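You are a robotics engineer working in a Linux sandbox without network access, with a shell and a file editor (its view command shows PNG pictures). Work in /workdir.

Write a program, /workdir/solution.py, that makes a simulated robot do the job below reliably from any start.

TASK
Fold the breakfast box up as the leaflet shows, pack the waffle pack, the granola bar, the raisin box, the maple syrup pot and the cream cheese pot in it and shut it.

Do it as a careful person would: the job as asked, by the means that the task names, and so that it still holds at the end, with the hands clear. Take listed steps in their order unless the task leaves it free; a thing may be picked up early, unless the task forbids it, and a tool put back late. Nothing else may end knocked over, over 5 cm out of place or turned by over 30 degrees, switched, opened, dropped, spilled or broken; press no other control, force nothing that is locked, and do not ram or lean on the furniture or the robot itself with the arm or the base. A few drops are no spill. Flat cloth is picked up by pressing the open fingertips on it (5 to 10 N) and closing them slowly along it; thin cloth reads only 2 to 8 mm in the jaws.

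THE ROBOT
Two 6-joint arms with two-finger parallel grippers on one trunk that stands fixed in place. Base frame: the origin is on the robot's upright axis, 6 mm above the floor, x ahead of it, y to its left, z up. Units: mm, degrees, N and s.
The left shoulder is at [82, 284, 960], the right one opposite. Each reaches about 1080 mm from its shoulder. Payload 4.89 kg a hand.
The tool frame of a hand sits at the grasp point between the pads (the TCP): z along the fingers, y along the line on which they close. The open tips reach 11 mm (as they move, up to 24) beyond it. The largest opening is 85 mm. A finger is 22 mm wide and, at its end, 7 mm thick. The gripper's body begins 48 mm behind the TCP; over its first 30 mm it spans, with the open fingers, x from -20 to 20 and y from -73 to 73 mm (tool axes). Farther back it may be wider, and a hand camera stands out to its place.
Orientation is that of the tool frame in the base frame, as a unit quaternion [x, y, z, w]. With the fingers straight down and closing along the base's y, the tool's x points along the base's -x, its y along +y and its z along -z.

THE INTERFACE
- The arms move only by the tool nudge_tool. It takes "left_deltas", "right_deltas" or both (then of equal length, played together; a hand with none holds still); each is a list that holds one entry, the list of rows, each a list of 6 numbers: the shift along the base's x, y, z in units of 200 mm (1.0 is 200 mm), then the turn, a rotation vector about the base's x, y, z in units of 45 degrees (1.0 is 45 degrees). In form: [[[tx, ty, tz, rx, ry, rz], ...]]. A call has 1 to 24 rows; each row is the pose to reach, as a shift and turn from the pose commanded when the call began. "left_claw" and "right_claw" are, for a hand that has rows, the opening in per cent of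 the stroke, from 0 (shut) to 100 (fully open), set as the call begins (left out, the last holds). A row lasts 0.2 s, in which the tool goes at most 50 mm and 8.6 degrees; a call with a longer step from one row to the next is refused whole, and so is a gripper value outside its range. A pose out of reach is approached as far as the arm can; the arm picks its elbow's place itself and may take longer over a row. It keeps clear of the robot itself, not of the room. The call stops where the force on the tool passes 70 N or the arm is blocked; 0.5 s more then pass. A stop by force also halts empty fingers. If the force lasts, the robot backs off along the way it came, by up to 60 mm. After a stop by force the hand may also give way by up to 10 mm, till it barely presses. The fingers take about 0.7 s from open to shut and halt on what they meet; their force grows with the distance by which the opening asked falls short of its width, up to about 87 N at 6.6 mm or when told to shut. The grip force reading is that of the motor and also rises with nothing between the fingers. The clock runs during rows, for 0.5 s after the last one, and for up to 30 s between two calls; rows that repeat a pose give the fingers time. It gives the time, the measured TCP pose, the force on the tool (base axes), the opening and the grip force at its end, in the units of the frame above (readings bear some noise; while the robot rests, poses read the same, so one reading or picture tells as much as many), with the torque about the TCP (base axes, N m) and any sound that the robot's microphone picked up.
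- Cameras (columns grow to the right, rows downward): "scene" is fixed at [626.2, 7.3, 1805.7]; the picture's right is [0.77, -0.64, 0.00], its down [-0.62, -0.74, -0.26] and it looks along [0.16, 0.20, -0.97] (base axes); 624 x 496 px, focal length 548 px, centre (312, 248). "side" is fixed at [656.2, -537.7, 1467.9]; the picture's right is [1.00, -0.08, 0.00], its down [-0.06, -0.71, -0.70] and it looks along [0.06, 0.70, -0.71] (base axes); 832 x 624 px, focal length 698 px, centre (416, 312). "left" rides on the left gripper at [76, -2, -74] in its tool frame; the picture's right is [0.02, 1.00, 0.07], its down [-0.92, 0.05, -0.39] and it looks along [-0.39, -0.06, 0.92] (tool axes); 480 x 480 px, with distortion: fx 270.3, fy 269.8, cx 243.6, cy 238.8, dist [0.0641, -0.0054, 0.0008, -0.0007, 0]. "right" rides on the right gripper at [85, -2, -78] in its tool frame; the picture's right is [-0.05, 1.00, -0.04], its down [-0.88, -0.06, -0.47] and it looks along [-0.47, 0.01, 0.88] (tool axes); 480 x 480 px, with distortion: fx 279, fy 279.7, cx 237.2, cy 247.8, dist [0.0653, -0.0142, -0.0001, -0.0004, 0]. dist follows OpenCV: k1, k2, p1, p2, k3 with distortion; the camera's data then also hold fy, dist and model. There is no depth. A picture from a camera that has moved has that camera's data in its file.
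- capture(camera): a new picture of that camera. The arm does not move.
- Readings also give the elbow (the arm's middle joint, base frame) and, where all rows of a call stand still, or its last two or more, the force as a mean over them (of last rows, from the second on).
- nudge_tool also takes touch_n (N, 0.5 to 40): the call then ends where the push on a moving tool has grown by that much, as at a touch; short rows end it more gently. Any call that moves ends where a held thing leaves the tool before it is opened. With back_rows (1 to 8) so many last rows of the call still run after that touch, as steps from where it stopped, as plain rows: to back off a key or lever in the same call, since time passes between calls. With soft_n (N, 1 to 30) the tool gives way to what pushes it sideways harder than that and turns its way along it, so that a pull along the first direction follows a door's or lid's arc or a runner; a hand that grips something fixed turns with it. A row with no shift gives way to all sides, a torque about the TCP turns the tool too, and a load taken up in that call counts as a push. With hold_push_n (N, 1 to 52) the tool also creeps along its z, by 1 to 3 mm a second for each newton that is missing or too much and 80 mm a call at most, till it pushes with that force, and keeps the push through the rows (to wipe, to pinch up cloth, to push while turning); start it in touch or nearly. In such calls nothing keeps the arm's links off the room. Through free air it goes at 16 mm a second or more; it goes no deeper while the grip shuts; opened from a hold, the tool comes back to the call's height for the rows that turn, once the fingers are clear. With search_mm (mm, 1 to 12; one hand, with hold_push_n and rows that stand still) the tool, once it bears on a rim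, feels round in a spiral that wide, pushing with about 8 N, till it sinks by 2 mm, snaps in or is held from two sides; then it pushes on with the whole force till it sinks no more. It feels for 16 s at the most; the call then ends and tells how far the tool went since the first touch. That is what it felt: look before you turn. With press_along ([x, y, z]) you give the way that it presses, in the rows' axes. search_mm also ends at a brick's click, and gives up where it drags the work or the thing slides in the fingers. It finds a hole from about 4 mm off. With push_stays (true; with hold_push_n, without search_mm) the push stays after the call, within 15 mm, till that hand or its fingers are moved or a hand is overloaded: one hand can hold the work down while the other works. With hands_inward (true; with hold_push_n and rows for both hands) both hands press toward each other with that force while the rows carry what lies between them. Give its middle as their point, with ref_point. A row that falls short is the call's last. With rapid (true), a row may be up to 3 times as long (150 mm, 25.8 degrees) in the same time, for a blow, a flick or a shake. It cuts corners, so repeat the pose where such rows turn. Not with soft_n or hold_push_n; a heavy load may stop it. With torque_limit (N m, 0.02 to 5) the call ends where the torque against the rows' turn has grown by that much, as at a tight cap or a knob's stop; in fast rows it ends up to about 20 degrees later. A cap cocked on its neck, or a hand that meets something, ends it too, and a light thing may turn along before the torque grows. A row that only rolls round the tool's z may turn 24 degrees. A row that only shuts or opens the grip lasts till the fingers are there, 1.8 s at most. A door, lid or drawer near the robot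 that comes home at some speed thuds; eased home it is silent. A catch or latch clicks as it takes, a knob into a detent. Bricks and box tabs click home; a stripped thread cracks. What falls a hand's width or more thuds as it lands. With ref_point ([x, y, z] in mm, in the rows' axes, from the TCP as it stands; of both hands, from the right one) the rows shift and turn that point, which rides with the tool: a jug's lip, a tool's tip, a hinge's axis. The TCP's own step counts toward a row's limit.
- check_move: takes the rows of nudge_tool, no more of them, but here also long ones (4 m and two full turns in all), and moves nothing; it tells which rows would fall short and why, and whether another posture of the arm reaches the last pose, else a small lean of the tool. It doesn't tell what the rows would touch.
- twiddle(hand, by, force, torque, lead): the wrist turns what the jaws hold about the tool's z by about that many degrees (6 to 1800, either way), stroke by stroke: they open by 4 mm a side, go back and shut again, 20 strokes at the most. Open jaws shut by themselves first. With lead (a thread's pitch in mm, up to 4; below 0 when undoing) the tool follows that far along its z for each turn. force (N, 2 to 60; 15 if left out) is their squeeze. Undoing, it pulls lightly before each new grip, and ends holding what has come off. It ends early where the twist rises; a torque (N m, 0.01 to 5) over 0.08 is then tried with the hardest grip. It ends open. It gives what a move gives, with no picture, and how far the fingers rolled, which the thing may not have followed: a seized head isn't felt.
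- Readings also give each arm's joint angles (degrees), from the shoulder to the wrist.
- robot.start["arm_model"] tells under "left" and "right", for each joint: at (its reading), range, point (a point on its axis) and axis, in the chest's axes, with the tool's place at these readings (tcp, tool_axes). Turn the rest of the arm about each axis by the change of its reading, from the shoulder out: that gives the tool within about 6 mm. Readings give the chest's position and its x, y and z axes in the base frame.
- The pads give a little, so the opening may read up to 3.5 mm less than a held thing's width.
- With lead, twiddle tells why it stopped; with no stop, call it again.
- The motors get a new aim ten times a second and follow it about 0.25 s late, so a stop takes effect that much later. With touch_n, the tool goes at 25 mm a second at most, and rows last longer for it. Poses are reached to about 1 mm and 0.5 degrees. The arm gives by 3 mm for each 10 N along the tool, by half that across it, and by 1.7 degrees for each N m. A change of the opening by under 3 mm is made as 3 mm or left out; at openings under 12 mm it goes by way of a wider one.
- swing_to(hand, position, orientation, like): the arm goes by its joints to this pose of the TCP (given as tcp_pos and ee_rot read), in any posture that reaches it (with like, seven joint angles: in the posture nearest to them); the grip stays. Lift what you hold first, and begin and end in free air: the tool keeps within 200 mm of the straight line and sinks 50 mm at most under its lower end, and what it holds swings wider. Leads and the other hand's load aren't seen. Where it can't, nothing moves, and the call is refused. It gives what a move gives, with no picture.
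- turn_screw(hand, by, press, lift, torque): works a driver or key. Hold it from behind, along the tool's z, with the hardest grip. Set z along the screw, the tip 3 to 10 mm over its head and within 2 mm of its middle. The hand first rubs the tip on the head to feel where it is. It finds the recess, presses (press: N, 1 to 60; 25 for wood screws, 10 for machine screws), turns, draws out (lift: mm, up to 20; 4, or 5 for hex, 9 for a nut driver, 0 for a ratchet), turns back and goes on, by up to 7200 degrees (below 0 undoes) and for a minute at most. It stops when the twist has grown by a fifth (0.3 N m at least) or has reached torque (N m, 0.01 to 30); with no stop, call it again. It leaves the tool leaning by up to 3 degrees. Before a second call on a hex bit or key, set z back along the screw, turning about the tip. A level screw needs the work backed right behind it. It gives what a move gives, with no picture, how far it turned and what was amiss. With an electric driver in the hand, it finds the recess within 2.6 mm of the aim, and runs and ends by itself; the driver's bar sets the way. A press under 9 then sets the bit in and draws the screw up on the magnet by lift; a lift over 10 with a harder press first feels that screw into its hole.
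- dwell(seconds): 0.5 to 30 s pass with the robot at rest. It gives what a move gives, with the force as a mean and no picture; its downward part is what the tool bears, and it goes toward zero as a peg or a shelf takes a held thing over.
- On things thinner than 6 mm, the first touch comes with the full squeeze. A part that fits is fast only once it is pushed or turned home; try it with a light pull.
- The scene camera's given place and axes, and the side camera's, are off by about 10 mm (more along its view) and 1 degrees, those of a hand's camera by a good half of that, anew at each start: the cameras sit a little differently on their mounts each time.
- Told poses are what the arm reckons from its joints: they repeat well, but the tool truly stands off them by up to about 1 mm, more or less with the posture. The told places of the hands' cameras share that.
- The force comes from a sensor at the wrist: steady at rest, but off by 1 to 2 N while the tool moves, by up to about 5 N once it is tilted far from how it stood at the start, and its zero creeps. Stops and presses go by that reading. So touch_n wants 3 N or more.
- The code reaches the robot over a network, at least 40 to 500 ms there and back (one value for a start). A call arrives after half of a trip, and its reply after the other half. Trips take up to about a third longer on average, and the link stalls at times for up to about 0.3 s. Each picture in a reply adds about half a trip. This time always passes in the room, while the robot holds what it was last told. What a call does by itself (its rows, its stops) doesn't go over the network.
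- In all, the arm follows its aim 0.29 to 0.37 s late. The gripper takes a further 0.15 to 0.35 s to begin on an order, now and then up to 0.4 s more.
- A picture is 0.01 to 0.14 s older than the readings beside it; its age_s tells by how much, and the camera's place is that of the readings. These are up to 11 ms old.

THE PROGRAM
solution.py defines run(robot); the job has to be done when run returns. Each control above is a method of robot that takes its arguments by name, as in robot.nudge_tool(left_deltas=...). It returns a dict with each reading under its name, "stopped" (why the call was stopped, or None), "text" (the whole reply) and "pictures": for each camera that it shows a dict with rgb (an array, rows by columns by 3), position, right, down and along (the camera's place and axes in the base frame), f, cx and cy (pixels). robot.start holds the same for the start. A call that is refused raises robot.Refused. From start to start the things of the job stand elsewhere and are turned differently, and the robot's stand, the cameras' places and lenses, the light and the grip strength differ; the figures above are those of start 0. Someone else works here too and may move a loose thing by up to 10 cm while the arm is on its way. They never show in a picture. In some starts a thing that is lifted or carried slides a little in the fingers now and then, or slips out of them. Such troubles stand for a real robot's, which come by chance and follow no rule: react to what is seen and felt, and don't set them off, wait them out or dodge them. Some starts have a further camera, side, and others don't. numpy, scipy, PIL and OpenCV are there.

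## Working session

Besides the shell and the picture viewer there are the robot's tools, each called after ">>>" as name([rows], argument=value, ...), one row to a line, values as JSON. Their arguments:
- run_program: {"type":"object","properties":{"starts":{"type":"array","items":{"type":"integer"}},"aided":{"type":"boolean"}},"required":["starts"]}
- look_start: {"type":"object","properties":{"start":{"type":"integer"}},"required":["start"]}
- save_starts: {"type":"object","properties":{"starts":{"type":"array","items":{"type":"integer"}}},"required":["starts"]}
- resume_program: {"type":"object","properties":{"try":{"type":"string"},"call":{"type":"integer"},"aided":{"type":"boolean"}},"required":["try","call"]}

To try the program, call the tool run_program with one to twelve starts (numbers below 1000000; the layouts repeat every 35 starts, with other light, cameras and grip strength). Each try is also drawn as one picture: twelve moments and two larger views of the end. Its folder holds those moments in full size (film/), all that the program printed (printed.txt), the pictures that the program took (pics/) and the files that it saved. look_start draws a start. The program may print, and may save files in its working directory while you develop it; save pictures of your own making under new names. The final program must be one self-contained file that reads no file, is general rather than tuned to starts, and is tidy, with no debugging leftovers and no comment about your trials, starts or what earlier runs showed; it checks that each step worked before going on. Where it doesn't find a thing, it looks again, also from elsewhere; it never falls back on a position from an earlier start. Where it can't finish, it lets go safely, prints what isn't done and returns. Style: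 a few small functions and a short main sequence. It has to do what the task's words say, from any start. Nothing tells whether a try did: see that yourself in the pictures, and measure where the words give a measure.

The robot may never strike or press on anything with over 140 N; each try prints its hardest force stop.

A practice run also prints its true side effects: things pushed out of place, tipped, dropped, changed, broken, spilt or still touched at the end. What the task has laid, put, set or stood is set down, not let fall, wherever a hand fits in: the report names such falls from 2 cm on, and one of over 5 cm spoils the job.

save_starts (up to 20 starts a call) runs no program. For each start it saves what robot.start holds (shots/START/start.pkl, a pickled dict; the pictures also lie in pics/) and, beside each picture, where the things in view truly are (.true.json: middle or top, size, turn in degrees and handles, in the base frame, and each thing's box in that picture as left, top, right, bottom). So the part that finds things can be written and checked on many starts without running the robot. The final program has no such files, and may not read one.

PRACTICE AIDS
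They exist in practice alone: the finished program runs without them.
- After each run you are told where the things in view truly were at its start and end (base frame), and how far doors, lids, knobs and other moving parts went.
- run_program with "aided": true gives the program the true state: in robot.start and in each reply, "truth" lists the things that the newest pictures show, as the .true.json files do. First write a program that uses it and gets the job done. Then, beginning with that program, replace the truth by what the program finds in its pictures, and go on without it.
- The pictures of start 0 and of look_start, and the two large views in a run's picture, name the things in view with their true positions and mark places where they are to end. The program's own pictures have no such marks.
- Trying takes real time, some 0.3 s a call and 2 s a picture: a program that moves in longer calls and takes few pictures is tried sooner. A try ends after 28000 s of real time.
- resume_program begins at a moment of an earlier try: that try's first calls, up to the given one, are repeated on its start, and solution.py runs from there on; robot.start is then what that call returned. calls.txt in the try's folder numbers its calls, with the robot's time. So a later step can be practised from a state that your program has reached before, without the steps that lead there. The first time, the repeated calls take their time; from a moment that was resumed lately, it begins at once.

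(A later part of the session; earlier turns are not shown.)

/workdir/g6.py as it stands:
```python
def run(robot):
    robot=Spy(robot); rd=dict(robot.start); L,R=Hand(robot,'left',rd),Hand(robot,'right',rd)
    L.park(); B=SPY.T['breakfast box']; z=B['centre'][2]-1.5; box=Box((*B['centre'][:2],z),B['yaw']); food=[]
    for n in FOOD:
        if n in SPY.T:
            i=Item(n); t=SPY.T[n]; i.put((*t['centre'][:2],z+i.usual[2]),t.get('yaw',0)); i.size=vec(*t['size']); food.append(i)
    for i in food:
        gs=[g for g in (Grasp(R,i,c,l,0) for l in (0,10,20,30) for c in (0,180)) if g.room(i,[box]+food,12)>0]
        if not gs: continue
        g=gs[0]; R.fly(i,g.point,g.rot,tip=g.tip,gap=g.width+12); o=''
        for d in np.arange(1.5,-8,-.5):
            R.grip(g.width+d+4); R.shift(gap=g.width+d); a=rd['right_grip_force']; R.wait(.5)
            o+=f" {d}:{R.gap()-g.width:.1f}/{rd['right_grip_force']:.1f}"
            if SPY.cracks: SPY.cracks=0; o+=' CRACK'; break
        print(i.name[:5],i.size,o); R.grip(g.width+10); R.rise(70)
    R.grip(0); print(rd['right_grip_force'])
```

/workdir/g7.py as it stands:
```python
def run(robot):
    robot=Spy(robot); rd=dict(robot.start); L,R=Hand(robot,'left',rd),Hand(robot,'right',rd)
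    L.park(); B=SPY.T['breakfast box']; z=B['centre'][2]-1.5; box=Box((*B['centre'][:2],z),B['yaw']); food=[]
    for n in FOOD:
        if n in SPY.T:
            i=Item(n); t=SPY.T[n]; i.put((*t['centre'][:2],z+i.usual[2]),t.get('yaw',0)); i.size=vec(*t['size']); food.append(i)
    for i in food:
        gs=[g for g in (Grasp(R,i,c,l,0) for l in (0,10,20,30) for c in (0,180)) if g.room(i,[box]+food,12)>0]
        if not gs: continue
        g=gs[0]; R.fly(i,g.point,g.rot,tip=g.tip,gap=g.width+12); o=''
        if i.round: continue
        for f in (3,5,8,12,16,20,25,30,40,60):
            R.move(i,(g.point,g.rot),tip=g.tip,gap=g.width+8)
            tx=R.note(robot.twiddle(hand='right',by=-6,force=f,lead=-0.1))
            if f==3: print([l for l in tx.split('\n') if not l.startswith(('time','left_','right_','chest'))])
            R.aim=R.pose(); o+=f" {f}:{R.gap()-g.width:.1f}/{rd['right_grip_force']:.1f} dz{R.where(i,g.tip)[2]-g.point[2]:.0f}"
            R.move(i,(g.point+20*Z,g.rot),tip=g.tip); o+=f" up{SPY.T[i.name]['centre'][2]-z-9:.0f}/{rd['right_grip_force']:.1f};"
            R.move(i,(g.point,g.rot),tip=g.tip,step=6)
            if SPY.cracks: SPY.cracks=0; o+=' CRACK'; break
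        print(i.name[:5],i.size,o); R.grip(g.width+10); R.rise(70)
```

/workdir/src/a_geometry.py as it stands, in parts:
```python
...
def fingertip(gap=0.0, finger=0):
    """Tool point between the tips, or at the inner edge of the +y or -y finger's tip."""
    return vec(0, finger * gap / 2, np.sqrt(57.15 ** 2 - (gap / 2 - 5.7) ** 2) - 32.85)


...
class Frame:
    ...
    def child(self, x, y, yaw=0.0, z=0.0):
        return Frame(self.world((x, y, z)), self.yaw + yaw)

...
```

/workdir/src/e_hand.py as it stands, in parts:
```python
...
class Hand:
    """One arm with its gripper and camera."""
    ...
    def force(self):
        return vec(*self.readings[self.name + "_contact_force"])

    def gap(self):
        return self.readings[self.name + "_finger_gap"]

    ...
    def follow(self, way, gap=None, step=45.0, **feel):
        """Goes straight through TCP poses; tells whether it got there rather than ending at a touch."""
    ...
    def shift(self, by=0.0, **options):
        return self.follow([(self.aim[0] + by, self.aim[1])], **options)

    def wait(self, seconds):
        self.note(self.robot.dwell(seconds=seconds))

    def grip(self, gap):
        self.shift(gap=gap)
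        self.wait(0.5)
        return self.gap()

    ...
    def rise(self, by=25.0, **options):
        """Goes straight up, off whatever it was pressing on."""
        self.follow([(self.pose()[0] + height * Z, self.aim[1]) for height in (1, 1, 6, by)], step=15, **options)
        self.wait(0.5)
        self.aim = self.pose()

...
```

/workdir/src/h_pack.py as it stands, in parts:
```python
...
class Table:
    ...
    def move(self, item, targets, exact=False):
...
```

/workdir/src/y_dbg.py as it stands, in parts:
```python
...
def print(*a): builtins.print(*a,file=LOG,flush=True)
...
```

>>> run_program(starts=[9], aided=true)

```text
start 9: the program ran to its end; ended at 294 s after 107 calls; force stops 0; side effects: bb waffle broken; the hand isn't clear of bb cheese; picture: runs/035_start9/film.png
truly, at the start (base frame, mm): breakfast box middle [794.0, 174.0, 740.0], turned 6.0 degrees; waffle pack middle [922.0, -261.0, 748.0], turned -170.0 degrees; breakfast box inside top [793.0, 176.0, 741.0], turned 6.0 degrees; granola bar middle [842.0, -139.0, 748.0], turned -41.0 degrees; raisin box middle [733.0, -264.0, 747.0], turned 25.0 degrees; maple syrup pot middle [693.0, -101.0, 748.0], turned -141.0 degrees; cream cheese pot middle [667.0, -212.0, 748.0], turned -71.0 degrees; breakfast box left back ear middle [654.0, 278.0, 740.0], turned to 0.0 degrees (shut 90.0, open 0.0); breakfast box left side middle [666.0, 161.0, 740.0], turned to 0.0 degrees (shut 90.0, open 0.0); breakfast box back wall middle [781.0, 292.0, 740.0], turned to -0.0 degrees (shut 90.0, open 0.0); breakfast box left lid wing middle [652.0, 396.0, 740.0], turned to 0.0 degrees (shut 90.0, open 0.0); breakfast box lid middle [769.0, 404.0, 740.0], turned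 to 0.0 degrees (shut 90.0, open 0.0); breakfast box left front ear middle [679.0, 44.0, 740.0], turned to -0.0 degrees (shut 90.0, open 0.0); breakfast box front wall middle [806.0, 57.0, 740.0], turned to -0.0 degrees (shut 90.0, open 0.0); breakfast box right back ear middle [909.0, 305.0, 740.0], turned to 0.0 degrees (shut 90.0, open 0.0); breakfast box lid flap middle [758.0, 512.0, 740.0], turned to 0.0 degrees (shut 90.0, open 0.0)
truly, at the end (base frame, mm): breakfast box middle [794.0, 174.0, 740.0], turned 6.0 degrees; waffle pack middle [922.0, -261.0, 748.0], turned -164.0 degrees; breakfast box inside top [793.0, 176.0, 741.0], turned 6.0 degrees; granola bar middle [841.0, -139.0, 748.0], turned -35.0 degrees; raisin box middle [732.0, -265.0, 747.0], turned 32.0 degrees; maple syrup pot middle [693.0, -101.0, 748.0], turned -141.0 degrees; cream cheese pot middle [667.0, -212.0, 748.0], turned -71.0 degrees; breakfast box inner wall middle [812.0, -2.0, 740.0], turned to -0.0 degrees (shut 90.0, open 0.0); breakfast box left front ear middle [679.0, 44.0, 740.0], turned to -0.0 degrees (shut 90.0, open 0.0); breakfast box wall top middle [809.0, 27.0, 740.0], turned to -0.0 degrees (shut 90.0, open 0.0); breakfast box front wall middle [806.0, 57.0, 740.0], turned to -0.0 degrees (shut 90.0, open 0.0); breakfast box left lid wing middle [652.0, 396.0, 740.0], turned to 0.0 degrees (shut 90.0, open 0.0); breakfast box left back ear middle [654.0, 278.0, 740.0], turned to 0.0 degrees (shut 90.0, open 0.0); breakfast box left side middle [666.0, 161.0, 740.0], turned to 0.0 degrees (shut 90.0, open 0.0); breakfast box lid flap middle [758.0, 512.0, 740.0], turned to 0.0 degrees (shut 90.0, open 0.0); breakfast box lid middle [769.0, 404.0, 740.0], turned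 to 0.0 degrees (shut 90.0, open 0.0)
truly, parts that move: breakfast box left back ear turns from 90 (shut) to 0 (open) degrees: 0 at the start, 0 to 0 on the way, 0 at the end; breakfast box left side turns from 90 (shut) to 0 (open) degrees: 0 at the start, 0 to 0 on the way, 0 at the end; breakfast box back wall turns from 90 (shut) to 0 (open) degrees: -0 at the start, -0 to -0 on the way, -0 at the end; breakfast box left lid wing turns from 90 (shut) to 0 (open) degrees: 0 at the start, 0 to 0 on the way, 0 at the end; breakfast box lid turns from 90 (shut) to 0 (open) degrees: 0 at the start, 0 to 0 on the way, 0 at the end; breakfast box left front ear turns from 90 (shut) to 0 (open) degrees: -0 at the start, -0 to -0 on the way, -0 at the end; breakfast box front wall turns from 90 (shut) to 0 (open) degrees: -0 at the start, -0 to -0 on the way, -0 at the end; breakfast box right back ear turns from 90 (shut) to 0 (open) degrees: 0 at the start, 0 to 0 on the way, 0 at the end
```

```bash
cd /workdir && ./lg
```

```text
['heard: crack', 'fingers rolled: -6.0', 'strokes: 1']
waffl [104.  52.  19.]  3:-4.1/0.1 dz3 up0/0.0; CRACK
['fingers rolled: -6.0', 'strokes: 1']
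grano [102.  33.  19.]  3:14.5/0.1 dz0 up0/0.1; 5:14.5/0.1 dz1 up0/0.0; 8:14.5/0.0 dz-0 up0/0.0; 12:14.5/0.1 dz0 up0/0.0; 16:14.5/0.2 dz-0 up0/0.1; 20:14.5/0.1 dz-0 up0/0.0; 25:14.5/0.0 dz0 up0/0.0; 30:14.5/0.1 dz0 up0/0.0; 40:14.5/0.0 dz0 up0/0.0; 60:14.5/0.0 dz0 up0/0.1;
['fingers rolled: -6.0', 'strokes: 1']
raisi [50. 36. 17.]  3:16.1/0.1 dz1 up-0/0.0; 5:16.1/0.0 dz-0 up-0/0.1; 8:16.1/0.2 dz-0 up-0/0.0; 12:16.1/0.2 dz1 up-0/0.1; 16:16.1/0.2 dz0 up-0/0.0; 20:16.1/0.1 dz0 up-0/0.2; 25:16.1/0.0 dz0 up-0/0.1; 30:16.1/0.1 dz0 up-0/0.0; 40:16.1/0.2 dz0 up-0/0.1; 60:16.1/0.0 dz-0 up-0/0.0;
```

```bash
cd /workdir
python3 - <<'E'
s=open('g6.py').read()
a=s.index("        for d in np.arange")
s=s[:a]+'''        if i.round: R.rise(70); continue
        tb=i.child(0,0,0,-i.usual[2]); tip=fingertip(g.width)
        for d in range(0,-8,-1):
            R.move(tb,(4*Z,g.rot),tip=tip,gap=g.width+3); R.wait(.5); f0=R.force()[2]
            R.move(tb,(-12*Z,g.rot),tip=tip,step=3); f1=R.force()[2]-f0; a=R.gap()
            R.grip(g.width+d); o+=f"\\n  {d}: F{f1:.0f} {a-g.width:.1f}>{R.gap()-g.width:.1f}/{rd['right_grip_force']:.1f} c{SPY.cracks}"
            R.move(tb,(8*Z,g.rot),tip=tip,step=1); o+=f" lifted {R.gap()-g.width:.1f}/{rd['right_grip_force']:.1f} up{SPY.T[i.name]['centre'][2]-z-9:.0f} {SPY.T[i.name]['size']}"
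            R.move(tb,(1*Z,g.rot),tip=tip,step=3)
            if SPY.cracks: SPY.cracks=0; o+=' CRACK'; break
        print(i.name[:5],i.size,o); R.grip(g.width+10); R.rise(70)
'''
open('g7.py','w').write(s)
E
./bd g7.py
```

```text
(no output)
```

>>> run_program(starts=[0,9], aided=true)

```text
start 0: the program ran to its end; ended at 202 s after 97 calls; force stops 0; side effects: bb waffle broken; bb bar broken; bb raisins broken; picture: runs/036_start0/film.png
truly, at the start (base frame, mm): breakfast box middle [710.0, 246.0, 736.0], turned 6.0 degrees; waffle pack middle [809.0, -193.0, 744.0], turned 14.0 degrees; breakfast box inside top [709.0, 248.0, 737.0], turned 6.0 degrees; granola bar middle [861.0, -39.0, 743.0], turned 70.0 degrees; raisin box middle [667.0, -111.0, 744.0], turned 52.0 degrees; maple syrup pot middle [768.0, -60.0, 743.0], turned -18.0 degrees; cream cheese pot middle [1035.0, 48.0, 743.0], turned -37.0 degrees; breakfast box back wall middle [698.0, 364.0, 736.0], turned to -0.0 degrees (shut 90.0, open 0.0); breakfast box lid middle [687.0, 477.0, 736.0], turned to 0.0 degrees (shut 90.0, open 0.0); breakfast box left back ear middle [571.0, 351.0, 736.0], turned to 0.0 degrees (shut 90.0, open 0.0); breakfast box left lid wing middle [570.0, 469.0, 736.0], turned to 0.0 degrees (shut 90.0, open 0.0); breakfast box right back ear middle [826.0, 376.0, 736.0], turned to 0.0 degrees (shut 90.0, open 0.0); breakfast box right lid wing middle [804.0, 491.0, 736.0], turned to 0.0 degrees (shut 90.0, open 0.0); breakfast box left side middle [582.0, 234.0, 736.0], turned to 0.0 degrees (shut 90.0, open 0.0); breakfast box lid flap middle [677.0, 585.0, 736.0], turned to 0.0 degrees (shut 90.0, open 0.0); breakfast box right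 side middle [837.0, 259.0, 736.0], turned to 0.0 degrees (shut 90.0, open 0.0)
truly, at the end (base frame, mm): breakfast box middle [710.0, 246.0, 736.0], turned 6.0 degrees; waffle pack middle [809.0, -193.0, 744.0], turned 14.0 degrees; breakfast box inside top [709.0, 248.0, 737.0], turned 6.0 degrees; granola bar middle [861.0, -40.0, 743.0], turned 70.0 degrees; raisin box middle [668.0, -112.0, 744.0], turned 52.0 degrees; maple syrup pot middle [768.0, -60.0, 743.0], turned -18.0 degrees; cream cheese pot middle [1035.0, 48.0, 743.0], turned -37.0 degrees; breakfast box inner wall middle [727.0, 70.0, 736.0], turned to -0.0 degrees (shut 90.0, open 0.0); breakfast box wall top middle [724.0, 99.0, 736.0], turned to -0.0 degrees (shut 90.0, open 0.0); breakfast box front wall middle [721.0, 129.0, 736.0], turned to -0.0 degrees (shut 90.0, open 0.0); breakfast box right front ear middle [848.0, 142.0, 736.0], turned to -0.0 degrees (shut 90.0, open 0.0); breakfast box left front ear middle [593.0, 117.0, 736.0], turned to -0.0 degrees (shut 90.0, open 0.0); breakfast box left lid wing middle [570.0, 469.0, 736.0], turned to 0.0 degrees (shut 90.0, open 0.0); breakfast box left back ear middle [571.0, 351.0, 736.0], turned to 0.0 degrees (shut 90.0, open 0.0); breakfast box right side middle [837.0, 259.0, 736.0], turned to 0.0 degrees (shut 90.0, open 0.0); breakfast box lid middle [687.0, 477.0, 736.0], turned to 0.0 degrees (shut 90.0, open 0.0)
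truly, parts that move: breakfast box back wall turns from 90 (shut) to 0 (open) degrees: -0 at the start, -0 to -0 on the way, -0 at the end; breakfast box lid turns from 90 (shut) to 0 (open) degrees: 0 at the start, 0 to 0 on the way, 0 at the end; breakfast box left back ear turns from 90 (shut) to 0 (open) degrees: 0 at the start, 0 to 0 on the way, 0 at the end; breakfast box left lid wing turns from 90 (shut) to 0 (open) degrees: 0 at the start, 0 to 0 on the way, 0 at the end; breakfast box right back ear turns from 90 (shut) to 0 (open) degrees: 0 at the start, 0 to 0 on the way, 0 at the end; breakfast box right lid wing turns from 90 (shut) to 0 (open) degrees: 0 at the start, 0 to 0 on the way, 0 at the end; breakfast box left side turns from 90 (shut) to 0 (open) degrees: 0 at the start, 0 to 0 on the way, 0 at the end; breakfast box lid flap turns from 90 (shut) to 0 (open) degrees: 0 at the start, 0 to 0 on the way, 0 at the end

start 9: the program ran to its end; ended at 480 s after 197 calls; force stops 0; side effects: none; picture: runs/036_start9/film.png
truly, at the start (base frame, mm): breakfast box middle [794.0, 174.0, 740.0], turned 6.0 degrees; waffle pack middle [922.0, -261.0, 748.0], turned -170.0 degrees; breakfast box inside top [793.0, 176.0, 741.0], turned 6.0 degrees; granola bar middle [842.0, -139.0, 748.0], turned -41.0 degrees; raisin box middle [733.0, -264.0, 747.0], turned 25.0 degrees; maple syrup pot middle [693.0, -101.0, 748.0], turned -141.0 degrees; cream cheese pot middle [667.0, -212.0, 748.0], turned -71.0 degrees; breakfast box left back ear middle [654.0, 278.0, 740.0], turned to 0.0 degrees (shut 90.0, open 0.0); breakfast box left side middle [666.0, 161.0, 740.0], turned to 0.0 degrees (shut 90.0, open 0.0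); breakfast box back wall middle [781.0, 292.0, 740.0], turned to -0.0 degrees (shut 90.0, open 0.0); breakfast box left lid wing middle [652.0, 396.0, 740.0], turned to 0.0 degrees (shut 90.0, open 0.0); breakfast box lid middle [769.0, 404.0, 740.0], turned to 0.0 degrees (shut 90.0, open 0.0); breakfast box left front ear middle [679.0, 44.0, 740.0], turned to -0.0 degrees (shut 90.0, open 0.0); breakfast box front wall middle [806.0, 57.0, 740.0], turned to -0.0 degrees (shut 90.0, open 0.0); breakfast box right back ear middle [909.0, 305.0, 740.0], turned to 0.0 degrees (shut 90.0, open 0.0); breakfast box lid flap middle [758.0, 512.0, 740.0], turned to 0.0 degrees (shut 90.0, open 0.0)
truly, at the end (base frame, mm): breakfast box middle [794.0, 174.0, 740.0], turned 6.0 degrees; waffle pack middle [919.0, -262.0, 748.0], turned -170.0 degrees; breakfast box inside top [793.0, 176.0, 741.0], turned 6.0 degrees; granola bar middle [841.0, -138.0, 748.0], turned -41.0 degrees; raisin box middle [732.0, -265.0, 747.0], turned 25.0 degrees; maple syrup pot middle [693.0, -101.0, 748.0], turned -141.0 degrees; cream cheese pot middle [667.0, -212.0, 748.0], turned -71.0 degrees; breakfast box inner wall middle [812.0, -2.0, 740.0], turned to -0.0 degrees (shut 90.0, open 0.0); breakfast box left front ear middle [679.0, 44.0, 740.0], turned to -0.0 degrees (shut 90.0, open 0.0); breakfast box wall top middle [809.0, 27.0, 740.0], turned to -0.0 degrees (shut 90.0, open 0.0); breakfast box front wall middle [806.0, 57.0, 740.0], turned to -0.0 degrees (shut 90.0, open 0.0); breakfast box left lid wing middle [652.0, 396.0, 740.0], turned to 0.0 degrees (shut 90.0, open 0.0); breakfast box left back ear middle [654.0, 278.0, 740.0], turned to 0.0 degrees (shut 90.0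, open 0.0); breakfast box lid flap middle [758.0, 512.0, 740.0], turned to 0.0 degrees (shut 90.0, open 0.0); breakfast box left side middle [666.0, 161.0, 740.0], turned to 0.0 degrees (shut 90.0, open 0.0); breakfast box lid middle [769.0, 404.0, 740.0], turned to 0.0 degrees (shut 90.0, open 0.0)
truly, parts that move: breakfast box left back ear turns from 90 (shut) to 0 (open) degrees: 0 at the start, 0 to 0 on the way, 0 at the end; breakfast box left side turns from 90 (shut) to 0 (open) degrees: 0 at the start, 0 to 0 on the way, 0 at the end; breakfast box back wall turns from 90 (shut) to 0 (open) degrees: -0 at the start, -0 to -0 on the way, -0 at the end; breakfast box left lid wing turns from 90 (shut) to 0 (open) degrees: 0 at the start, 0 to 0 on the way, 0 at the end; breakfast box lid turns from 90 (shut) to 0 (open) degrees: 0 at the start, 0 to 0 on the way, 0 at the end; breakfast box left front ear turns from 90 (shut) to 0 (open) degrees: -0 at the start, -0 to -0 on the way, -0 at the end; breakfast box front wall turns from 90 (shut) to 0 (open) degrees: -0 at the start, -0 to -0 on the way, -0 at the end; breakfast box right back ear turns from 90 (shut) to 0 (open) degrees: 0 at the start, 0 to 0 on the way, 0 at the end
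```

```bash
cd /workdir && cat runs/036*/log.txt | grep -v '^   !' | sed 's/\.0,/,/g'
```

```text
waffl [97. 48. 19.] 
  0: F22 4.1>0.3/9.7 c0 lifted -0.1/4.7 up8 [97, 48, 19.0]
  -1: F22 4.1>-0.8/5.8 c1 lifted -2.5/0.2 up0 [97, 48, 19.0] CRACK
grano [102.  33.  18.] 
  0: F19 3.0>-0.1/5.7 c0 lifted -0.5/1.3 up8 [102, 33, 18.0]
  -1: F22 3.8>-1.2/7.3 c0 lifted -1.2/7.1 up8 [102, 33, 18.0]
  -2: F21 3.4>-2.9/3.3 c0 lifted -2.9/1.7 up8 [102, 33, 18.0]
  -3: F21 3.4>-3.3/19.5 c0 lifted -4.0/18.6 up8 [102, 33, 18.0]
  -4: F21 4.1>-4.7/15.4 c1 lifted -4.7/13.5 up8 [102, 33, 18.0] CRACK
raisi [48. 35. 19.] 
  0: F25 1.8>-0.4/7.7 c0 lifted -0.7/4.2 up8 [48, 35, 19.0]
  -1: F25 3.8>-0.7/8.6 c0 lifted -0.7/8.3 up8 [48, 35, 19.0]
  -2: F28 3.5>-1.1/4.7 c1 lifted -2.1/0.0 up0 [48, 35, 19.0] CRACK
waffl [104.  52.  19.] 
  0: F18 5.4>0.8/4.7 c0 lifted -0.3/1.2 up8 [104, 52, 19.0]
  -1: F19 6.9>-0.7/6.6 c0 lifted -1.1/5.6 up8 [104, 52, 19.0]
  -2: F21 2.7>-0.7/4.8 c0 lifted -0.7/5.0 up8 [104, 52, 19.0]
  -3: F18 6.9>-1.1/6.6 c0 lifted -1.1/6.8 up8 [104, 52, 19.0]
  -4: F20 1.2>-1.1/11.9 c0 lifted -1.1/9.9 up8 [104, 52, 19.0]
  -5: F17 8.0>-1.5/14.0 c0 lifted -1.8/11.0 up8 [104, 52, 19.0]
  -6: F20 1.2>-3.0/13.6 c0 lifted -3.4/11.9 up8 [104, 52, 19.0]
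  -7: F19 6.1>-3.0/15.6 c0 lifted -3.7/12.7 up8 [104, 52, 19.0]
grano [102.  33.  19.] 
  0: F19 4.2>-0.3/4.6 c0 lifted -0.7/4.1 up8 [102, 33, 19.0]
  -1: F20 5.8>2.0/2.1 c0 lifted -0.3/1.4 up8 [102, 33, 19.0]
  -2: F19 4.6>-0.7/4.1 c0 lifted -0.7/4.3 up8 [102, 33, 19.0]
  -3: F20 6.1>-0.7/12.2 c0 lifted -0.7/9.1 up8 [102, 33, 19.0]
  -4: F21 4.2>-0.7/13.7 c0 lifted -0.7/13.4 up8 [102, 33, 19.0]
  -5: F19 7.3>-1.1/19.1 c0 lifted -1.1/16.4 up8 [102, 33, 19.0]
  -6: F21 0.8>-1.1/19.9 c0 lifted -1.1/19.5 up8 [102, 33, 19.0]
  -7: F21 4.6>-1.1/24.7 c0 lifted -1.1/24.4 up8 [102, 33, 19.0]
raisi [50. 36. 17.] 
  0: F23 7.3>-0.3/6.1 c0 lifted -0.3/4.4 up8 [50, 36, 17.0]
  -1: F22 8.5>-0.3/4.8 c0 lifted -0.3/4.6 up8 [50, 36, 17.0]
  -2: F24 0.5>-0.3/6.2 c0 lifted -0.3/6.1 up8 [50, 36, 17.0]
  -3: F21 8.1>0.1/11.2 c0 lifted -0.3/10.0 up8 [50, 36, 17.0]
  -4: F21 6.9>-0.3/14.7 c0 lifted -0.3/14.1 up8 [50, 36, 17.0]
  -5: F24 3.9>-0.3/19.4 c0 lifted -0.3/18.1 up8 [50, 36, 17.0]
  -6: F26 2.0>-0.7/18.8 c0 lifted -0.7/17.8 up8 [50, 36, 17.0]
  -7: F23 1.2>-0.7/25.1 c0 lifted -0.7/24.5 up8 [50, 36, 17.0]
```

```bash
cd /workdir && python3 - <<'E'
s=open('g6.py').read()
a=s.index("        for d in np.arange")
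s=s[:a].replace("if not gs: continue","if not gs or i.round: continue")+'''        for d in range(2,-4,-1):
            rec=[]
            for k in range(4 if d>0 else 24):
                R.shift(gap=g.width+d+4); R.shift(gap=g.width+d); rec.append((R.gap()-g.width,rd['right_grip_force']))
                if SPY.cracks: break
            rec=np.array(rec); R.move(i,(g.point+20*Z,g.rot),tip=g.tip); up=SPY.T[i.name]['centre'][2]-z-9; R.move(i,(g.point,g.rot),tip=g.tip,step=6)
            o+=f"\\n  {d}: n{len(rec)} gap {rec[:,0].min():.1f}..{rec[:,0].max():.1f} up{up:.0f} gf "+' '.join(f'{v:.1f}' for v in rec[::2,1])
            if SPY.cracks: SPY.cracks=0; o+=' CRACK'; break
        print(i.name[:5],i.size,o); R.grip(g.width+10); R.rise(70)
'''
open('g7.py','w').write(s)
E
./bd g7.py
```

```text
(no output)
```

>>> run_program(starts=[0,40,59], aided=true)

```text
start 0: the program ran to its end; ended at 637 s after 399 calls; force stops 0; side effects: bb waffle broken; bb bar broken; bb raisins broken; picture: runs/037_start0/film.png
truly, at the start (base frame, mm): breakfast box middle [710.0, 246.0, 736.0], turned 6.0 degrees; waffle pack middle [809.0, -193.0, 744.0], turned 14.0 degrees; breakfast box inside top [709.0, 248.0, 737.0], turned 6.0 degrees; granola bar middle [861.0, -39.0, 743.0], turned 70.0 degrees; raisin box middle [667.0, -111.0, 744.0], turned 52.0 degrees; maple syrup pot middle [768.0, -60.0, 743.0], turned -18.0 degrees; cream cheese pot middle [1035.0, 48.0, 743.0], turned -37.0 degrees; breakfast box back wall middle [698.0, 364.0, 736.0], turned to -0.0 degrees (shut 90.0, open 0.0); breakfast box lid middle [687.0, 477.0, 736.0], turned to 0.0 degrees (shut 90.0, open 0.0); breakfast box left back ear middle [571.0, 351.0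, 736.0], turned to 0.0 degrees (shut 90.0, open 0.0); breakfast box left lid wing middle [570.0, 469.0, 736.0], turned to 0.0 degrees (shut 90.0, open 0.0); breakfast box right back ear middle [826.0, 376.0, 736.0], turned to 0.0 degrees (shut 90.0, open 0.0); breakfast box right lid wing middle [804.0, 491.0, 736.0], turned to 0.0 degrees (shut 90.0, open 0.0); breakfast box left side middle [582.0, 234.0, 736.0], turned to 0.0 degrees (shut 90.0, open 0.0); breakfast box lid flap middle [677.0, 585.0, 736.0], turned to 0.0 degrees (shut 90.0, open 0.0); breakfast box right side middle [837.0, 259.0, 736.0], turned to 0.0 degrees (shut 90.0, open 0.0)
truly, at the end (base frame, mm): breakfast box middle [710.0, 246.0, 736.0], turned 6.0 degrees; waffle pack middle [809.0, -193.0, 744.0], turned 14.0 degrees; breakfast box inside top [709.0, 248.0, 737.0], turned 6.0 degrees; granola bar middle [861.0, -38.0, 743.0], turned 70.0 degrees; raisin box middle [667.0, -111.0, 744.0], turned 52.0 degrees; maple syrup pot middle [768.0, -60.0, 743.0], turned -18.0 degrees; cream cheese pot middle [1035.0, 48.0, 743.0], turned -37.0 degrees; breakfast box inner wall middle [727.0, 70.0, 736.0], turned to -0.0 degrees (shut 90.0, open 0.0); breakfast box wall top middle [724.0, 99.0, 736.0], turned to -0.0 degrees (shut 90.0, open 0.0); breakfast box left front ear middle [593.0, 117.0, 736.0], turned to -0.0 degrees (shut 90.0, open 0.0); breakfast box front wall middle [721.0, 129.0, 736.0], turned to -0.0 degrees (shut 90.0, open 0.0); breakfast box left lid wing middle [570.0, 469.0, 736.0], turned to 0.0 degrees (shut 90.0, open 0.0); breakfast box left back ear middle [571.0, 351.0, 736.0], turned to 0.0 degrees (shut 90.0, open 0.0); breakfast box right front ear middle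 [848.0, 142.0, 736.0], turned to -0.0 degrees (shut 90.0, open 0.0); breakfast box lid middle [687.0, 477.0, 736.0], turned to 0.0 degrees (shut 90.0, open 0.0); breakfast box back wall middle [698.0, 364.0, 736.0], turned to -0.0 degrees (shut 90.0, open 0.0)
truly, parts that move: breakfast box back wall turns from 90 (shut) to 0 (open) degrees: -0 at the start, -0 to -0 on the way, -0 at the end; breakfast box lid turns from 90 (shut) to 0 (open) degrees: 0 at the start, 0 to 0 on the way, 0 at the end; breakfast box left back ear turns from 90 (shut) to 0 (open) degrees: 0 at the start, 0 to 0 on the way, 0 at the end; breakfast box left lid wing turns from 90 (shut) to 0 (open) degrees: 0 at the start, 0 to 0 on the way, 0 at the end; breakfast box right back ear turns from 90 (shut) to 0 (open) degrees: 0 at the start, 0 to 0 on the way, 0 at the end; breakfast box right lid wing turns from 90 (shut) to 0 (open) degrees: 0 at the start, 0 to 0 on the way, 0 at the end; breakfast box left side turns from 90 (shut) to 0 (open) degrees: 0 at the start, 0 to 0 on the way, 0 at the end; breakfast box lid flap turns from 90 (shut) to 0 (open) degrees: 0 at the start, 0 to 0 on the way, 0 at the end

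start 40: the program ran to its end; ended at 1081 s after 681 calls; force stops 0; side effects: none; picture: runs/037_start40/film.png
truly, at the start (base frame, mm): breakfast box middle [775.0, 98.0, 750.0], turned 20.0 degrees; waffle pack middle [934.0, -321.0, 759.0], turned -66.0 degrees; breakfast box inside top [774.0, 99.0, 752.0], turned 20.0 degrees; granola bar middle [800.0, -207.0, 757.0], turned 47.0 degrees; raisin box middle [789.0, -355.0, 757.0], turned -72.0 degrees; maple syrup pot middle [631.0, -202.0, 759.0], turned 23.0 degrees; cream cheese pot middle [900.0, -426.0, 759.0], turned 35.0 degrees; breakfast box left back ear middle [614.0, 165.0, 750.0], turned to 0.0 degrees (shut 90.0, open 0.0); breakfast box left side middle [654.0, 54.0, 750.0], turned to 0.0 degrees (shut 90.0, open 0.0); breakfast box left lid wing middle [584.0, 278.0, 750.0], turned to 0.0 degrees (shut 90.0, open 0.0); breakfast box back wall middle [734.0, 209.0, 750.0], turned to -0.0 degrees (shut 90.0, open 0.0); breakfast box lid middle [696.0, 315.0, 750.0], turned to -0.0 degrees (shut 90.0, open 0.0); breakfast box left front ear middle [694.0, -56.0, 750.0], turned to -0.0 degrees (shut 90.0, open 0.0); breakfast box front wall middle [815.0, -13.0, 750.0], turned to -0.0 degrees (shut 90.0, open 0.0); breakfast box lid flap middle [659.0, 417.0, 750.0], turned to 0.0 degrees (shut 90.0, open 0.0)
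truly, at the end (base frame, mm): breakfast box middle [775.0, 98.0, 750.0], turned 20.0 degrees; waffle pack middle [934.0, -320.0, 759.0], turned -66.0 degrees; breakfast box inside top [774.0, 99.0, 752.0], turned 20.0 degrees; granola bar middle [800.0, -207.0, 757.0], turned 47.0 degrees; raisin box middle [789.0, -355.0, 757.0], turned -72.0 degrees; maple syrup pot middle [631.0, -202.0, 759.0], turned 23.0 degrees; cream cheese pot middle [900.0, -426.0, 759.0], turned 35.0 degrees; breakfast box inner wall middle [835.0, -69.0, 750.0], turned to -0.0 degrees (shut 90.0, open 0.0); breakfast box lid flap middle [659.0, 417.0, 750.0], turned to 0.0 degrees (shut 90.0, open 0.0); breakfast box left front ear middle [694.0, -56.0, 750.0], turned to -0.0 degrees (shut 90.0, open 0.0); breakfast box wall top middle [825.0, -42.0, 750.0], turned to -0.0 degrees (shut 90.0, open 0.0); breakfast box left lid wing middle [584.0, 278.0, 750.0], turned to 0.0 degrees (shut 90.0, open 0.0); breakfast box front wall middle [815.0, -13.0, 750.0], turned to -0.0 degrees (shut 90.0, open 0.0); breakfast box lid middle [696.0, 315.0, 750.0], turned to -0.0 degrees (shut 90.0, open 0.0); breakfast box right lid wing middle [806.0, 359.0, 750.0], turned to 0.0 degrees (shut 90.0, open 0.0); breakfast box left back ear middle [614.0, 165.0, 750.0], turned to 0.0 degrees (shut 90.0, open 0.0)
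truly, parts that move: breakfast box left back ear turns from 90 (shut) to 0 (open) degrees: 0 at the start, 0 to 0 on the way, 0 at the end; breakfast box left side turns from 90 (shut) to 0 (open) degrees: 0 at the start, 0 to 0 on the way, 0 at the end; breakfast box left lid wing turns from 90 (shut) to 0 (open) degrees: 0 at the start, 0 to 0 on the way, 0 at the end; breakfast box back wall turns from 90 (shut) to 0 (open) degrees: -0 at the start, -0 to -0 on the way, -0 at the end; breakfast box lid turns from 90 (shut) to 0 (open) degrees: -0 at the start, -0 to -0 on the way, -0 at the end; breakfast box left front ear turns from 90 (shut) to 0 (open) degrees: -0 at the start, -0 to -0 on the way, -0 at the end; breakfast box front wall turns from 90 (shut) to 0 (open) degrees: -0 at the start, -0 to -0 on the way, -0 at the end; breakfast box lid flap turns from 90 (shut) to 0 (open) degrees: 0 at the start, 0 to 0 on the way, 0 at the end

start 59: the program ran to its end; ended at 684 s after 441 calls; force stops 0; side effects: bb bar broken; bb raisins broken; picture: runs/037_start59/film.png
truly, at the start (base frame, mm): breakfast box middle [811.0, 129.0, 740.0], turned 22.0 degrees; waffle pack middle [892.0, -144.0, 748.0], turned -177.0 degrees; breakfast box inside top [811.0, 131.0, 742.0], turned 22.0 degrees; granola bar middle [885.0, -303.0, 748.0], turned -42.0 degrees; raisin box middle [940.0, -208.0, 747.0], turned -168.0 degrees; maple syrup pot middle [802.0, -155.0, 748.0], turned -77.0 degrees; cream cheese pot middle [762.0, -234.0, 748.0], turned -110.0 degrees; breakfast box left back ear middle [649.0, 191.0, 740.0], turned to 0.0 degrees (shut 90.0, open 0.0); breakfast box left side middle [692.0, 82.0, 740.0], turned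 to 0.0 degrees (shut 90.0, open 0.0); breakfast box back wall middle [768.0, 239.0, 740.0], turned to -0.0 degrees (shut 90.0, open 0.0); breakfast box left lid wing middle [615.0, 304.0, 740.0], turned to 0.0 degrees (shut 90.0, open 0.0); breakfast box lid middle [726.0, 344.0, 740.0], turned to 0.0 degrees (shut 90.0, open 0.0); breakfast box left front ear middle [736.0, -27.0, 740.0], turned to -0.0 degrees (shut 90.0, open 0.0); breakfast box front wall middle [855.0, 19.0, 740.0], turned to -0.0 degrees (shut 90.0, open 0.0); breakfast box right back ear middle [887.0, 286.0, 740.0], turned to 0.0 degrees (shut 90.0, open 0.0); breakfast box wall top middle [866.0, -8.0, 740.0], turned to -0.0 degrees (shut 90.0, open 0.0)
truly, at the end (base frame, mm): breakfast box middle [811.0, 129.0, 740.0], turned 22.0 degrees; waffle pack middle [922.0, -136.0, 748.0], turned 178.0 degrees; breakfast box inside top [811.0, 131.0, 742.0], turned 22.0 degrees; granola bar middle [886.0, -302.0, 748.0], turned -42.0 degrees; raisin box middle [940.0, -207.0, 747.0], turned -168.0 degrees; maple syrup pot middle [802.0, -155.0, 748.0], turned -77.0 degrees; cream cheese pot middle [762.0, -234.0, 748.0], turned -110.0 degrees; breakfast box inner wall middle [877.0, -36.0, 740.0], turned to -0.0 degrees (shut 90.0, open 0.0); breakfast box wall top middle [866.0, -8.0, 740.0], turned to -0.0 degrees (shut 90.0, open 0.0); breakfast box front wall middle [855.0, 19.0, 740.0], turned to -0.0 degrees (shut 90.0, open 0.0); breakfast box left front ear middle [736.0, -27.0, 740.0], turned to -0.0 degrees (shut 90.0, open 0.0); breakfast box right front ear middle [974.0, 67.0, 740.0], turned to -0.0 degrees (shut 90.0, open 0.0); breakfast box lid flap middle [686.0, 445.0, 740.0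], turned to 0.0 degrees (shut 90.0, open 0.0); breakfast box left lid wing middle [615.0, 304.0, 740.0], turned to 0.0 degrees (shut 90.0, open 0.0); breakfast box lid middle [726.0, 344.0, 740.0], turned to 0.0 degrees (shut 90.0, open 0.0); breakfast box left side middle [692.0, 82.0, 740.0], turned to 0.0 degrees (shut 90.0, open 0.0)
truly, parts that move: breakfast box left back ear turns from 90 (shut) to 0 (open) degrees: 0 at the start, 0 to 0 on the way, 0 at the end; breakfast box left side turns from 90 (shut) to 0 (open) degrees: 0 at the start, 0 to 0 on the way, 0 at the end; breakfast box back wall turns from 90 (shut) to 0 (open) degrees: -0 at the start, -0 to -0 on the way, -0 at the end; breakfast box left lid wing turns from 90 (shut) to 0 (open) degrees: 0 at the start, 0 to 0 on the way, 0 at the end; breakfast box lid turns from 90 (shut) to 0 (open) degrees: 0 at the start, 0 to 0 on the way, 0 at the end; breakfast box left front ear turns from 90 (shut) to 0 (open) degrees: -0 at the start, -0 to -0 on the way, -0 at the end; breakfast box front wall turns from 90 (shut) to 0 (open) degrees: -0 at the start, -0 to -0 on the way, -0 at the end; breakfast box right back ear turns from 90 (shut) to 0 (open) degrees: 0 at the start, 0 to 0 on the way, 0 at the end
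```

```bash
cd /workdir && cat runs/037*/log.txt | grep -v '^   !'
```

```text
waffl [97. 48. 19.] 
  2: n4 gap 2.0..2.4 up0 gf 0.0 0.3
  1: n4 gap 1.3..1.3 up0 gf 0.2 0.4
  0: n24 gap 0.3..0.3 up0 gf 0.6 0.5 0.0 0.5 0.1 0.3 0.0 0.1 0.0 0.0 0.0 0.4
  -1: n3 gap -0.8..-0.1 up0 gf 2.9 0.0 CRACK
grano [102.  33.  18.] 
  2: n4 gap 2.3..2.3 up-0 gf 0.2 0.4
  1: n4 gap 1.3..1.3 up-0 gf 0.1 0.1
  0: n24 gap 0.2..0.6 up-0 gf 0.1 0.0 0.1 0.0 0.1 0.0 0.0 0.0 0.0 0.6 0.0 0.1
  -1: n24 gap -0.5..-0.5 up20 gf 2.2 0.7 4.2 1.1 0.5 2.0 0.3 2.1 1.1 2.4 1.0 4.1
  -2: n1 gap -2.2..-2.2 up-0 gf 0.0 CRACK
raisi [48. 35. 19.] 
  2: n4 gap 1.8..1.8 up0 gf 0.2 0.0
  1: n4 gap 0.7..1.0 up0 gf 0.3 0.1
  0: n24 gap -0.4..0.3 up0 gf 0.1 0.5 0.0 0.0 0.1 0.0 0.0 0.0 0.0 0.1 0.0 0.0
  -1: n24 gap -0.7..-0.4 up20 gf 3.0 1.4 4.0 1.3 2.3 1.4 2.1 4.3 0.9 3.7 1.4 2.1
  -2: n24 gap -1.1..-0.7 up20 gf 9.2 8.2 8.0 8.6 8.0 8.7 8.7 7.8 8.4 8.3 8.1 8.2
  -3: n2 gap -3.2..-1.1 up0 gf 13.7 CRACK
waffl [103.  51.  21.] 
  2: n4 gap 2.2..2.2 up2 gf 0.1 0.1
  1: n4 gap 1.4..1.4 up2 gf 0.0 0.0
  0: n24 gap 0.3..0.7 up2 gf 0.6 0.0 0.1 0.1 0.0 0.0 0.1 0.1 0.0 0.0 0.0 0.1
  -1: n24 gap -0.1..0.3 up20 gf 2.3 3.3 3.9 4.4 4.0 4.2 3.7 3.9 4.0 4.0 4.0 3.7
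  -2: n24 gap -0.1..-0.1 up20 gf 6.6 4.5 4.0 4.5 4.5 4.8 4.4 5.2 6.0 5.4 5.7 5.1
  -3: n24 gap -0.5..-0.1 up22 gf 9.3 8.3 8.0 8.1 8.6 8.3 7.8 8.2 8.4 7.5 8.2 8.6
grano [104.  33.  17.] 
  2: n4 gap 2.3..2.3 up-0 gf 0.1 0.1
  1: n4 gap 0.8..0.8 up-0 gf 0.0 0.1
  0: n24 gap 0.1..0.1 up-0 gf 0.2 0.1 0.2 0.2 0.1 0.0 0.1 0.1 0.1 0.1 0.1 0.0
  -1: n24 gap -0.3..-0.3 up20 gf 2.0 0.9 1.1 1.1 0.7 1.6 1.1 0.7 0.9 1.9 0.9 1.2
  -2: n24 gap -1.1..-1.1 up20 gf 3.2 3.1 4.0 3.8 4.5 3.8 3.7 4.3 3.7 4.0 4.0 3.4
  -3: n24 gap -1.5..-1.1 up20 gf 6.7 7.3 7.4 7.3 6.9 7.4 6.7 6.4 6.6 7.6 7.5 7.1
raisi [54. 39. 17.] 
  2: n4 gap 1.3..1.3 up-0 gf 0.0 0.1
  1: n4 gap 1.3..1.3 up-0 gf 0.1 0.0
  0: n24 gap 0.5..0.5 up-0 gf 0.0 0.0 0.0 0.0 0.1 0.0 0.0 0.0 0.1 0.0 0.2 0.2
  -1: n24 gap -0.6..-0.2 up20 gf 3.1 0.1 1.0 2.5 0.3 0.9 2.7 1.0 0.9 2.4 2.9 0.2
  -2: n24 gap -0.6..-0.6 up20 gf 3.6 4.0 4.1 4.0 4.4 4.4 4.0 4.1 3.8 3.7 4.1 3.8
  -3: n24 gap -0.6..-0.6 up20 gf 6.9 8.5 8.2 8.0 8.0 8.3 8.0 7.8 8.3 8.8 8.3 7.9
waffl [103.  52.  19.] 
  2: n4 gap 2.3..3.7 up0 gf 3.8 1.6
  1: n4 gap 1.2..1.7 up0 gf 1.7 0.9
  0: n24 gap -0.1..0.4 up0 gf 0.1 0.0 0.3 0.0 0.1 0.1 0.0 0.1 0.0 0.0 0.0 0.1
  -1: n24 gap -1.2..-0.3 up0 gf 0.6 0.3 1.1 0.3 0.5 0.4 0.5 0.4 0.7 0.8 0.2 0.2
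  -2: n24 gap -2.5..-1.2 up0 gf 0.0 1.5 0.8 0.2 0.0 0.0 0.0 0.1 0.1 0.0 0.0 0.0
  -3: n24 gap -3.2..-2.7 up0 gf 0.7 0.8 0.1 0.0 0.0 0.0 0.0 0.0 0.0 0.0 0.1 0.4
grano [99. 32. 19.] 
  2: n4 gap 2.3..2.3 up0 gf 0.1 0.0
  1: n4 gap 1.2..1.2 up0 gf 0.0 0.0
  0: n24 gap -0.3..0.3 up0 gf 0.7 0.4 0.7 0.0 0.2 0.5 0.1 0.0 0.7 0.2 0.0 0.1
  -1: n24 gap -0.8..-0.3 up0 gf 0.0 0.0 0.3 0.3 0.4 0.0 3.3 1.8 0.1 0.1 0.2 0.2
  -2: n2 gap -1.6..-1.2 up0 gf 7.6 CRACK
raisi [51. 36. 18.] 
  2: n4 gap 2.5..2.5 up-0 gf 0.0 0.2
  1: n4 gap 1.2..1.2 up-0 gf 0.1 0.0
  0: n24 gap 0.3..0.3 up-0 gf 0.1 0.1 0.0 0.3 0.0 0.1 0.1 0.1 0.1 0.0 0.1 0.0
  -1: n1 gap -1.2..-1.2 up-0 gf 0.2 CRACK
```

```bash
cd /workdir
cat > g7.py <<'E'
def run(robot):
    rd=dict(robot.start); R=Hand(robot,'right',rd); out={}
    for D in (3,8,30):
        for n in (1,2,3,4):
            rec=[]
            for k in range(16):
                R.shift(gap=40+D); R.wait(.5); t0=rd['time']; p,r=R.aim
                R.follow([(p+Z*(1 if k%2 else -1)*(j+1)*3,r) for j in range(n)],gap=40); rec.append((R.gap()-40,rd['right_grip_force'],rd['time']-t0)); R.wait(.5)
            print(D,n,f'T{np.median([a[2] for a in rec]):.2f} end{R.gap()-40:.1f}',' '.join(f'{a:.1f}/{b:.0f}' for a,b,_ in sorted(rec)[::-1]))
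E
./bd g7.py
```

```text
(no output)
```

>>> run_program(starts=[59], aided=true)

```text
start 59: the program ran to its end; ended at 1026 s after 768 calls; force stops 0; side effects: none; picture: runs/038_start59/film.png
truly, at the start (base frame, mm): breakfast box middle [811.0, 129.0, 740.0], turned 22.0 degrees; waffle pack middle [892.0, -144.0, 748.0], turned -177.0 degrees; breakfast box inside top [811.0, 131.0, 742.0], turned 22.0 degrees; granola bar middle [885.0, -303.0, 748.0], turned -42.0 degrees; raisin box middle [940.0, -208.0, 747.0], turned -168.0 degrees; maple syrup pot middle [802.0, -155.0, 748.0], turned -77.0 degrees; cream cheese pot middle [762.0, -234.0, 748.0], turned -110.0 degrees; breakfast box left back ear middle [649.0, 191.0, 740.0], turned to 0.0 degrees (shut 90.0, open 0.0); breakfast box left side middle [692.0, 82.0, 740.0], turned to 0.0 degrees (shut 90.0, open 0.0); breakfast box back wall middle [768.0, 239.0, 740.0], turned to -0.0 degrees (shut 90.0, open 0.0); breakfast box left lid wing middle [615.0, 304.0, 740.0], turned to 0.0 degrees (shut 90.0, open 0.0); breakfast box lid middle [726.0, 344.0, 740.0], turned to 0.0 degrees (shut 90.0, open 0.0); breakfast box left front ear middle [736.0, -27.0, 740.0], turned to -0.0 degrees (shut 90.0, open 0.0); breakfast box front wall middle [855.0, 19.0, 740.0], turned to -0.0 degrees (shut 90.0, open 0.0); breakfast box right back ear middle [887.0, 286.0, 740.0], turned to 0.0 degrees (shut 90.0, open 0.0); breakfast box wall top middle [866.0, -8.0, 740.0], turned to -0.0 degrees (shut 90.0, open 0.0)
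truly, at the end (base frame, mm): breakfast box middle [811.0, 129.0, 740.0], turned 22.0 degrees; waffle pack middle [892.0, -144.0, 748.0], turned -177.0 degrees; breakfast box inside top [811.0, 131.0, 742.0], turned 22.0 degrees; granola bar middle [885.0, -303.0, 748.0], turned -42.0 degrees; raisin box middle [940.0, -208.0, 747.0], turned -168.0 degrees; maple syrup pot middle [802.0, -155.0, 748.0], turned -77.0 degrees; cream cheese pot middle [762.0, -234.0, 748.0], turned -110.0 degrees; breakfast box left back ear middle [649.0, 191.0, 740.0], turned to 0.0 degrees (shut 90.0, open 0.0); breakfast box left side middle [692.0, 82.0, 740.0], turned to 0.0 degrees (shut 90.0, open 0.0); breakfast box back wall middle [768.0, 239.0, 740.0], turned to -0.0 degrees (shut 90.0, open 0.0); breakfast box left lid wing middle [615.0, 304.0, 740.0], turned to 0.0 degrees (shut 90.0, open 0.0); breakfast box lid middle [726.0, 344.0, 740.0], turned to 0.0 degrees (shut 90.0, open 0.0); breakfast box left front ear middle [736.0, -27.0, 740.0], turned to -0.0 degrees (shut 90.0, open 0.0); breakfast box front wall middle [855.0, 19.0, 740.0], turned to -0.0 degrees (shut 90.0, open 0.0); breakfast box right back ear middle [887.0, 286.0, 740.0], turned to 0.0 degrees (shut 90.0, open 0.0); breakfast box wall top middle [866.0, -8.0, 740.0], turned to -0.0 degrees (shut 90.0, open 0.0)
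truly, parts that move: breakfast box left back ear turns from 90 (shut) to 0 (open) degrees: 0 at the start, 0 to 0 on the way, 0 at the end; breakfast box left side turns from 90 (shut) to 0 (open) degrees: 0 at the start, 0 to 0 on the way, 0 at the end; breakfast box back wall turns from 90 (shut) to 0 (open) degrees: -0 at the start, -0 to -0 on the way, -0 at the end; breakfast box left lid wing turns from 90 (shut) to 0 (open) degrees: 0 at the start, 0 to 0 on the way, 0 at the end; breakfast box lid turns from 90 (shut) to 0 (open) degrees: 0 at the start, 0 to 0 on the way, 0 at the end; breakfast box left front ear turns from 90 (shut) to 0 (open) degrees: -0 at the start, -0 to -0 on the way, -0 at the end; breakfast box front wall turns from 90 (shut) to 0 (open) degrees: -0 at the start, -0 to -0 on the way, -0 at the end; breakfast box right back ear turns from 90 (shut) to 0 (open) degrees: 0 at the start, 0 to 0 on the way, 0 at the end
```

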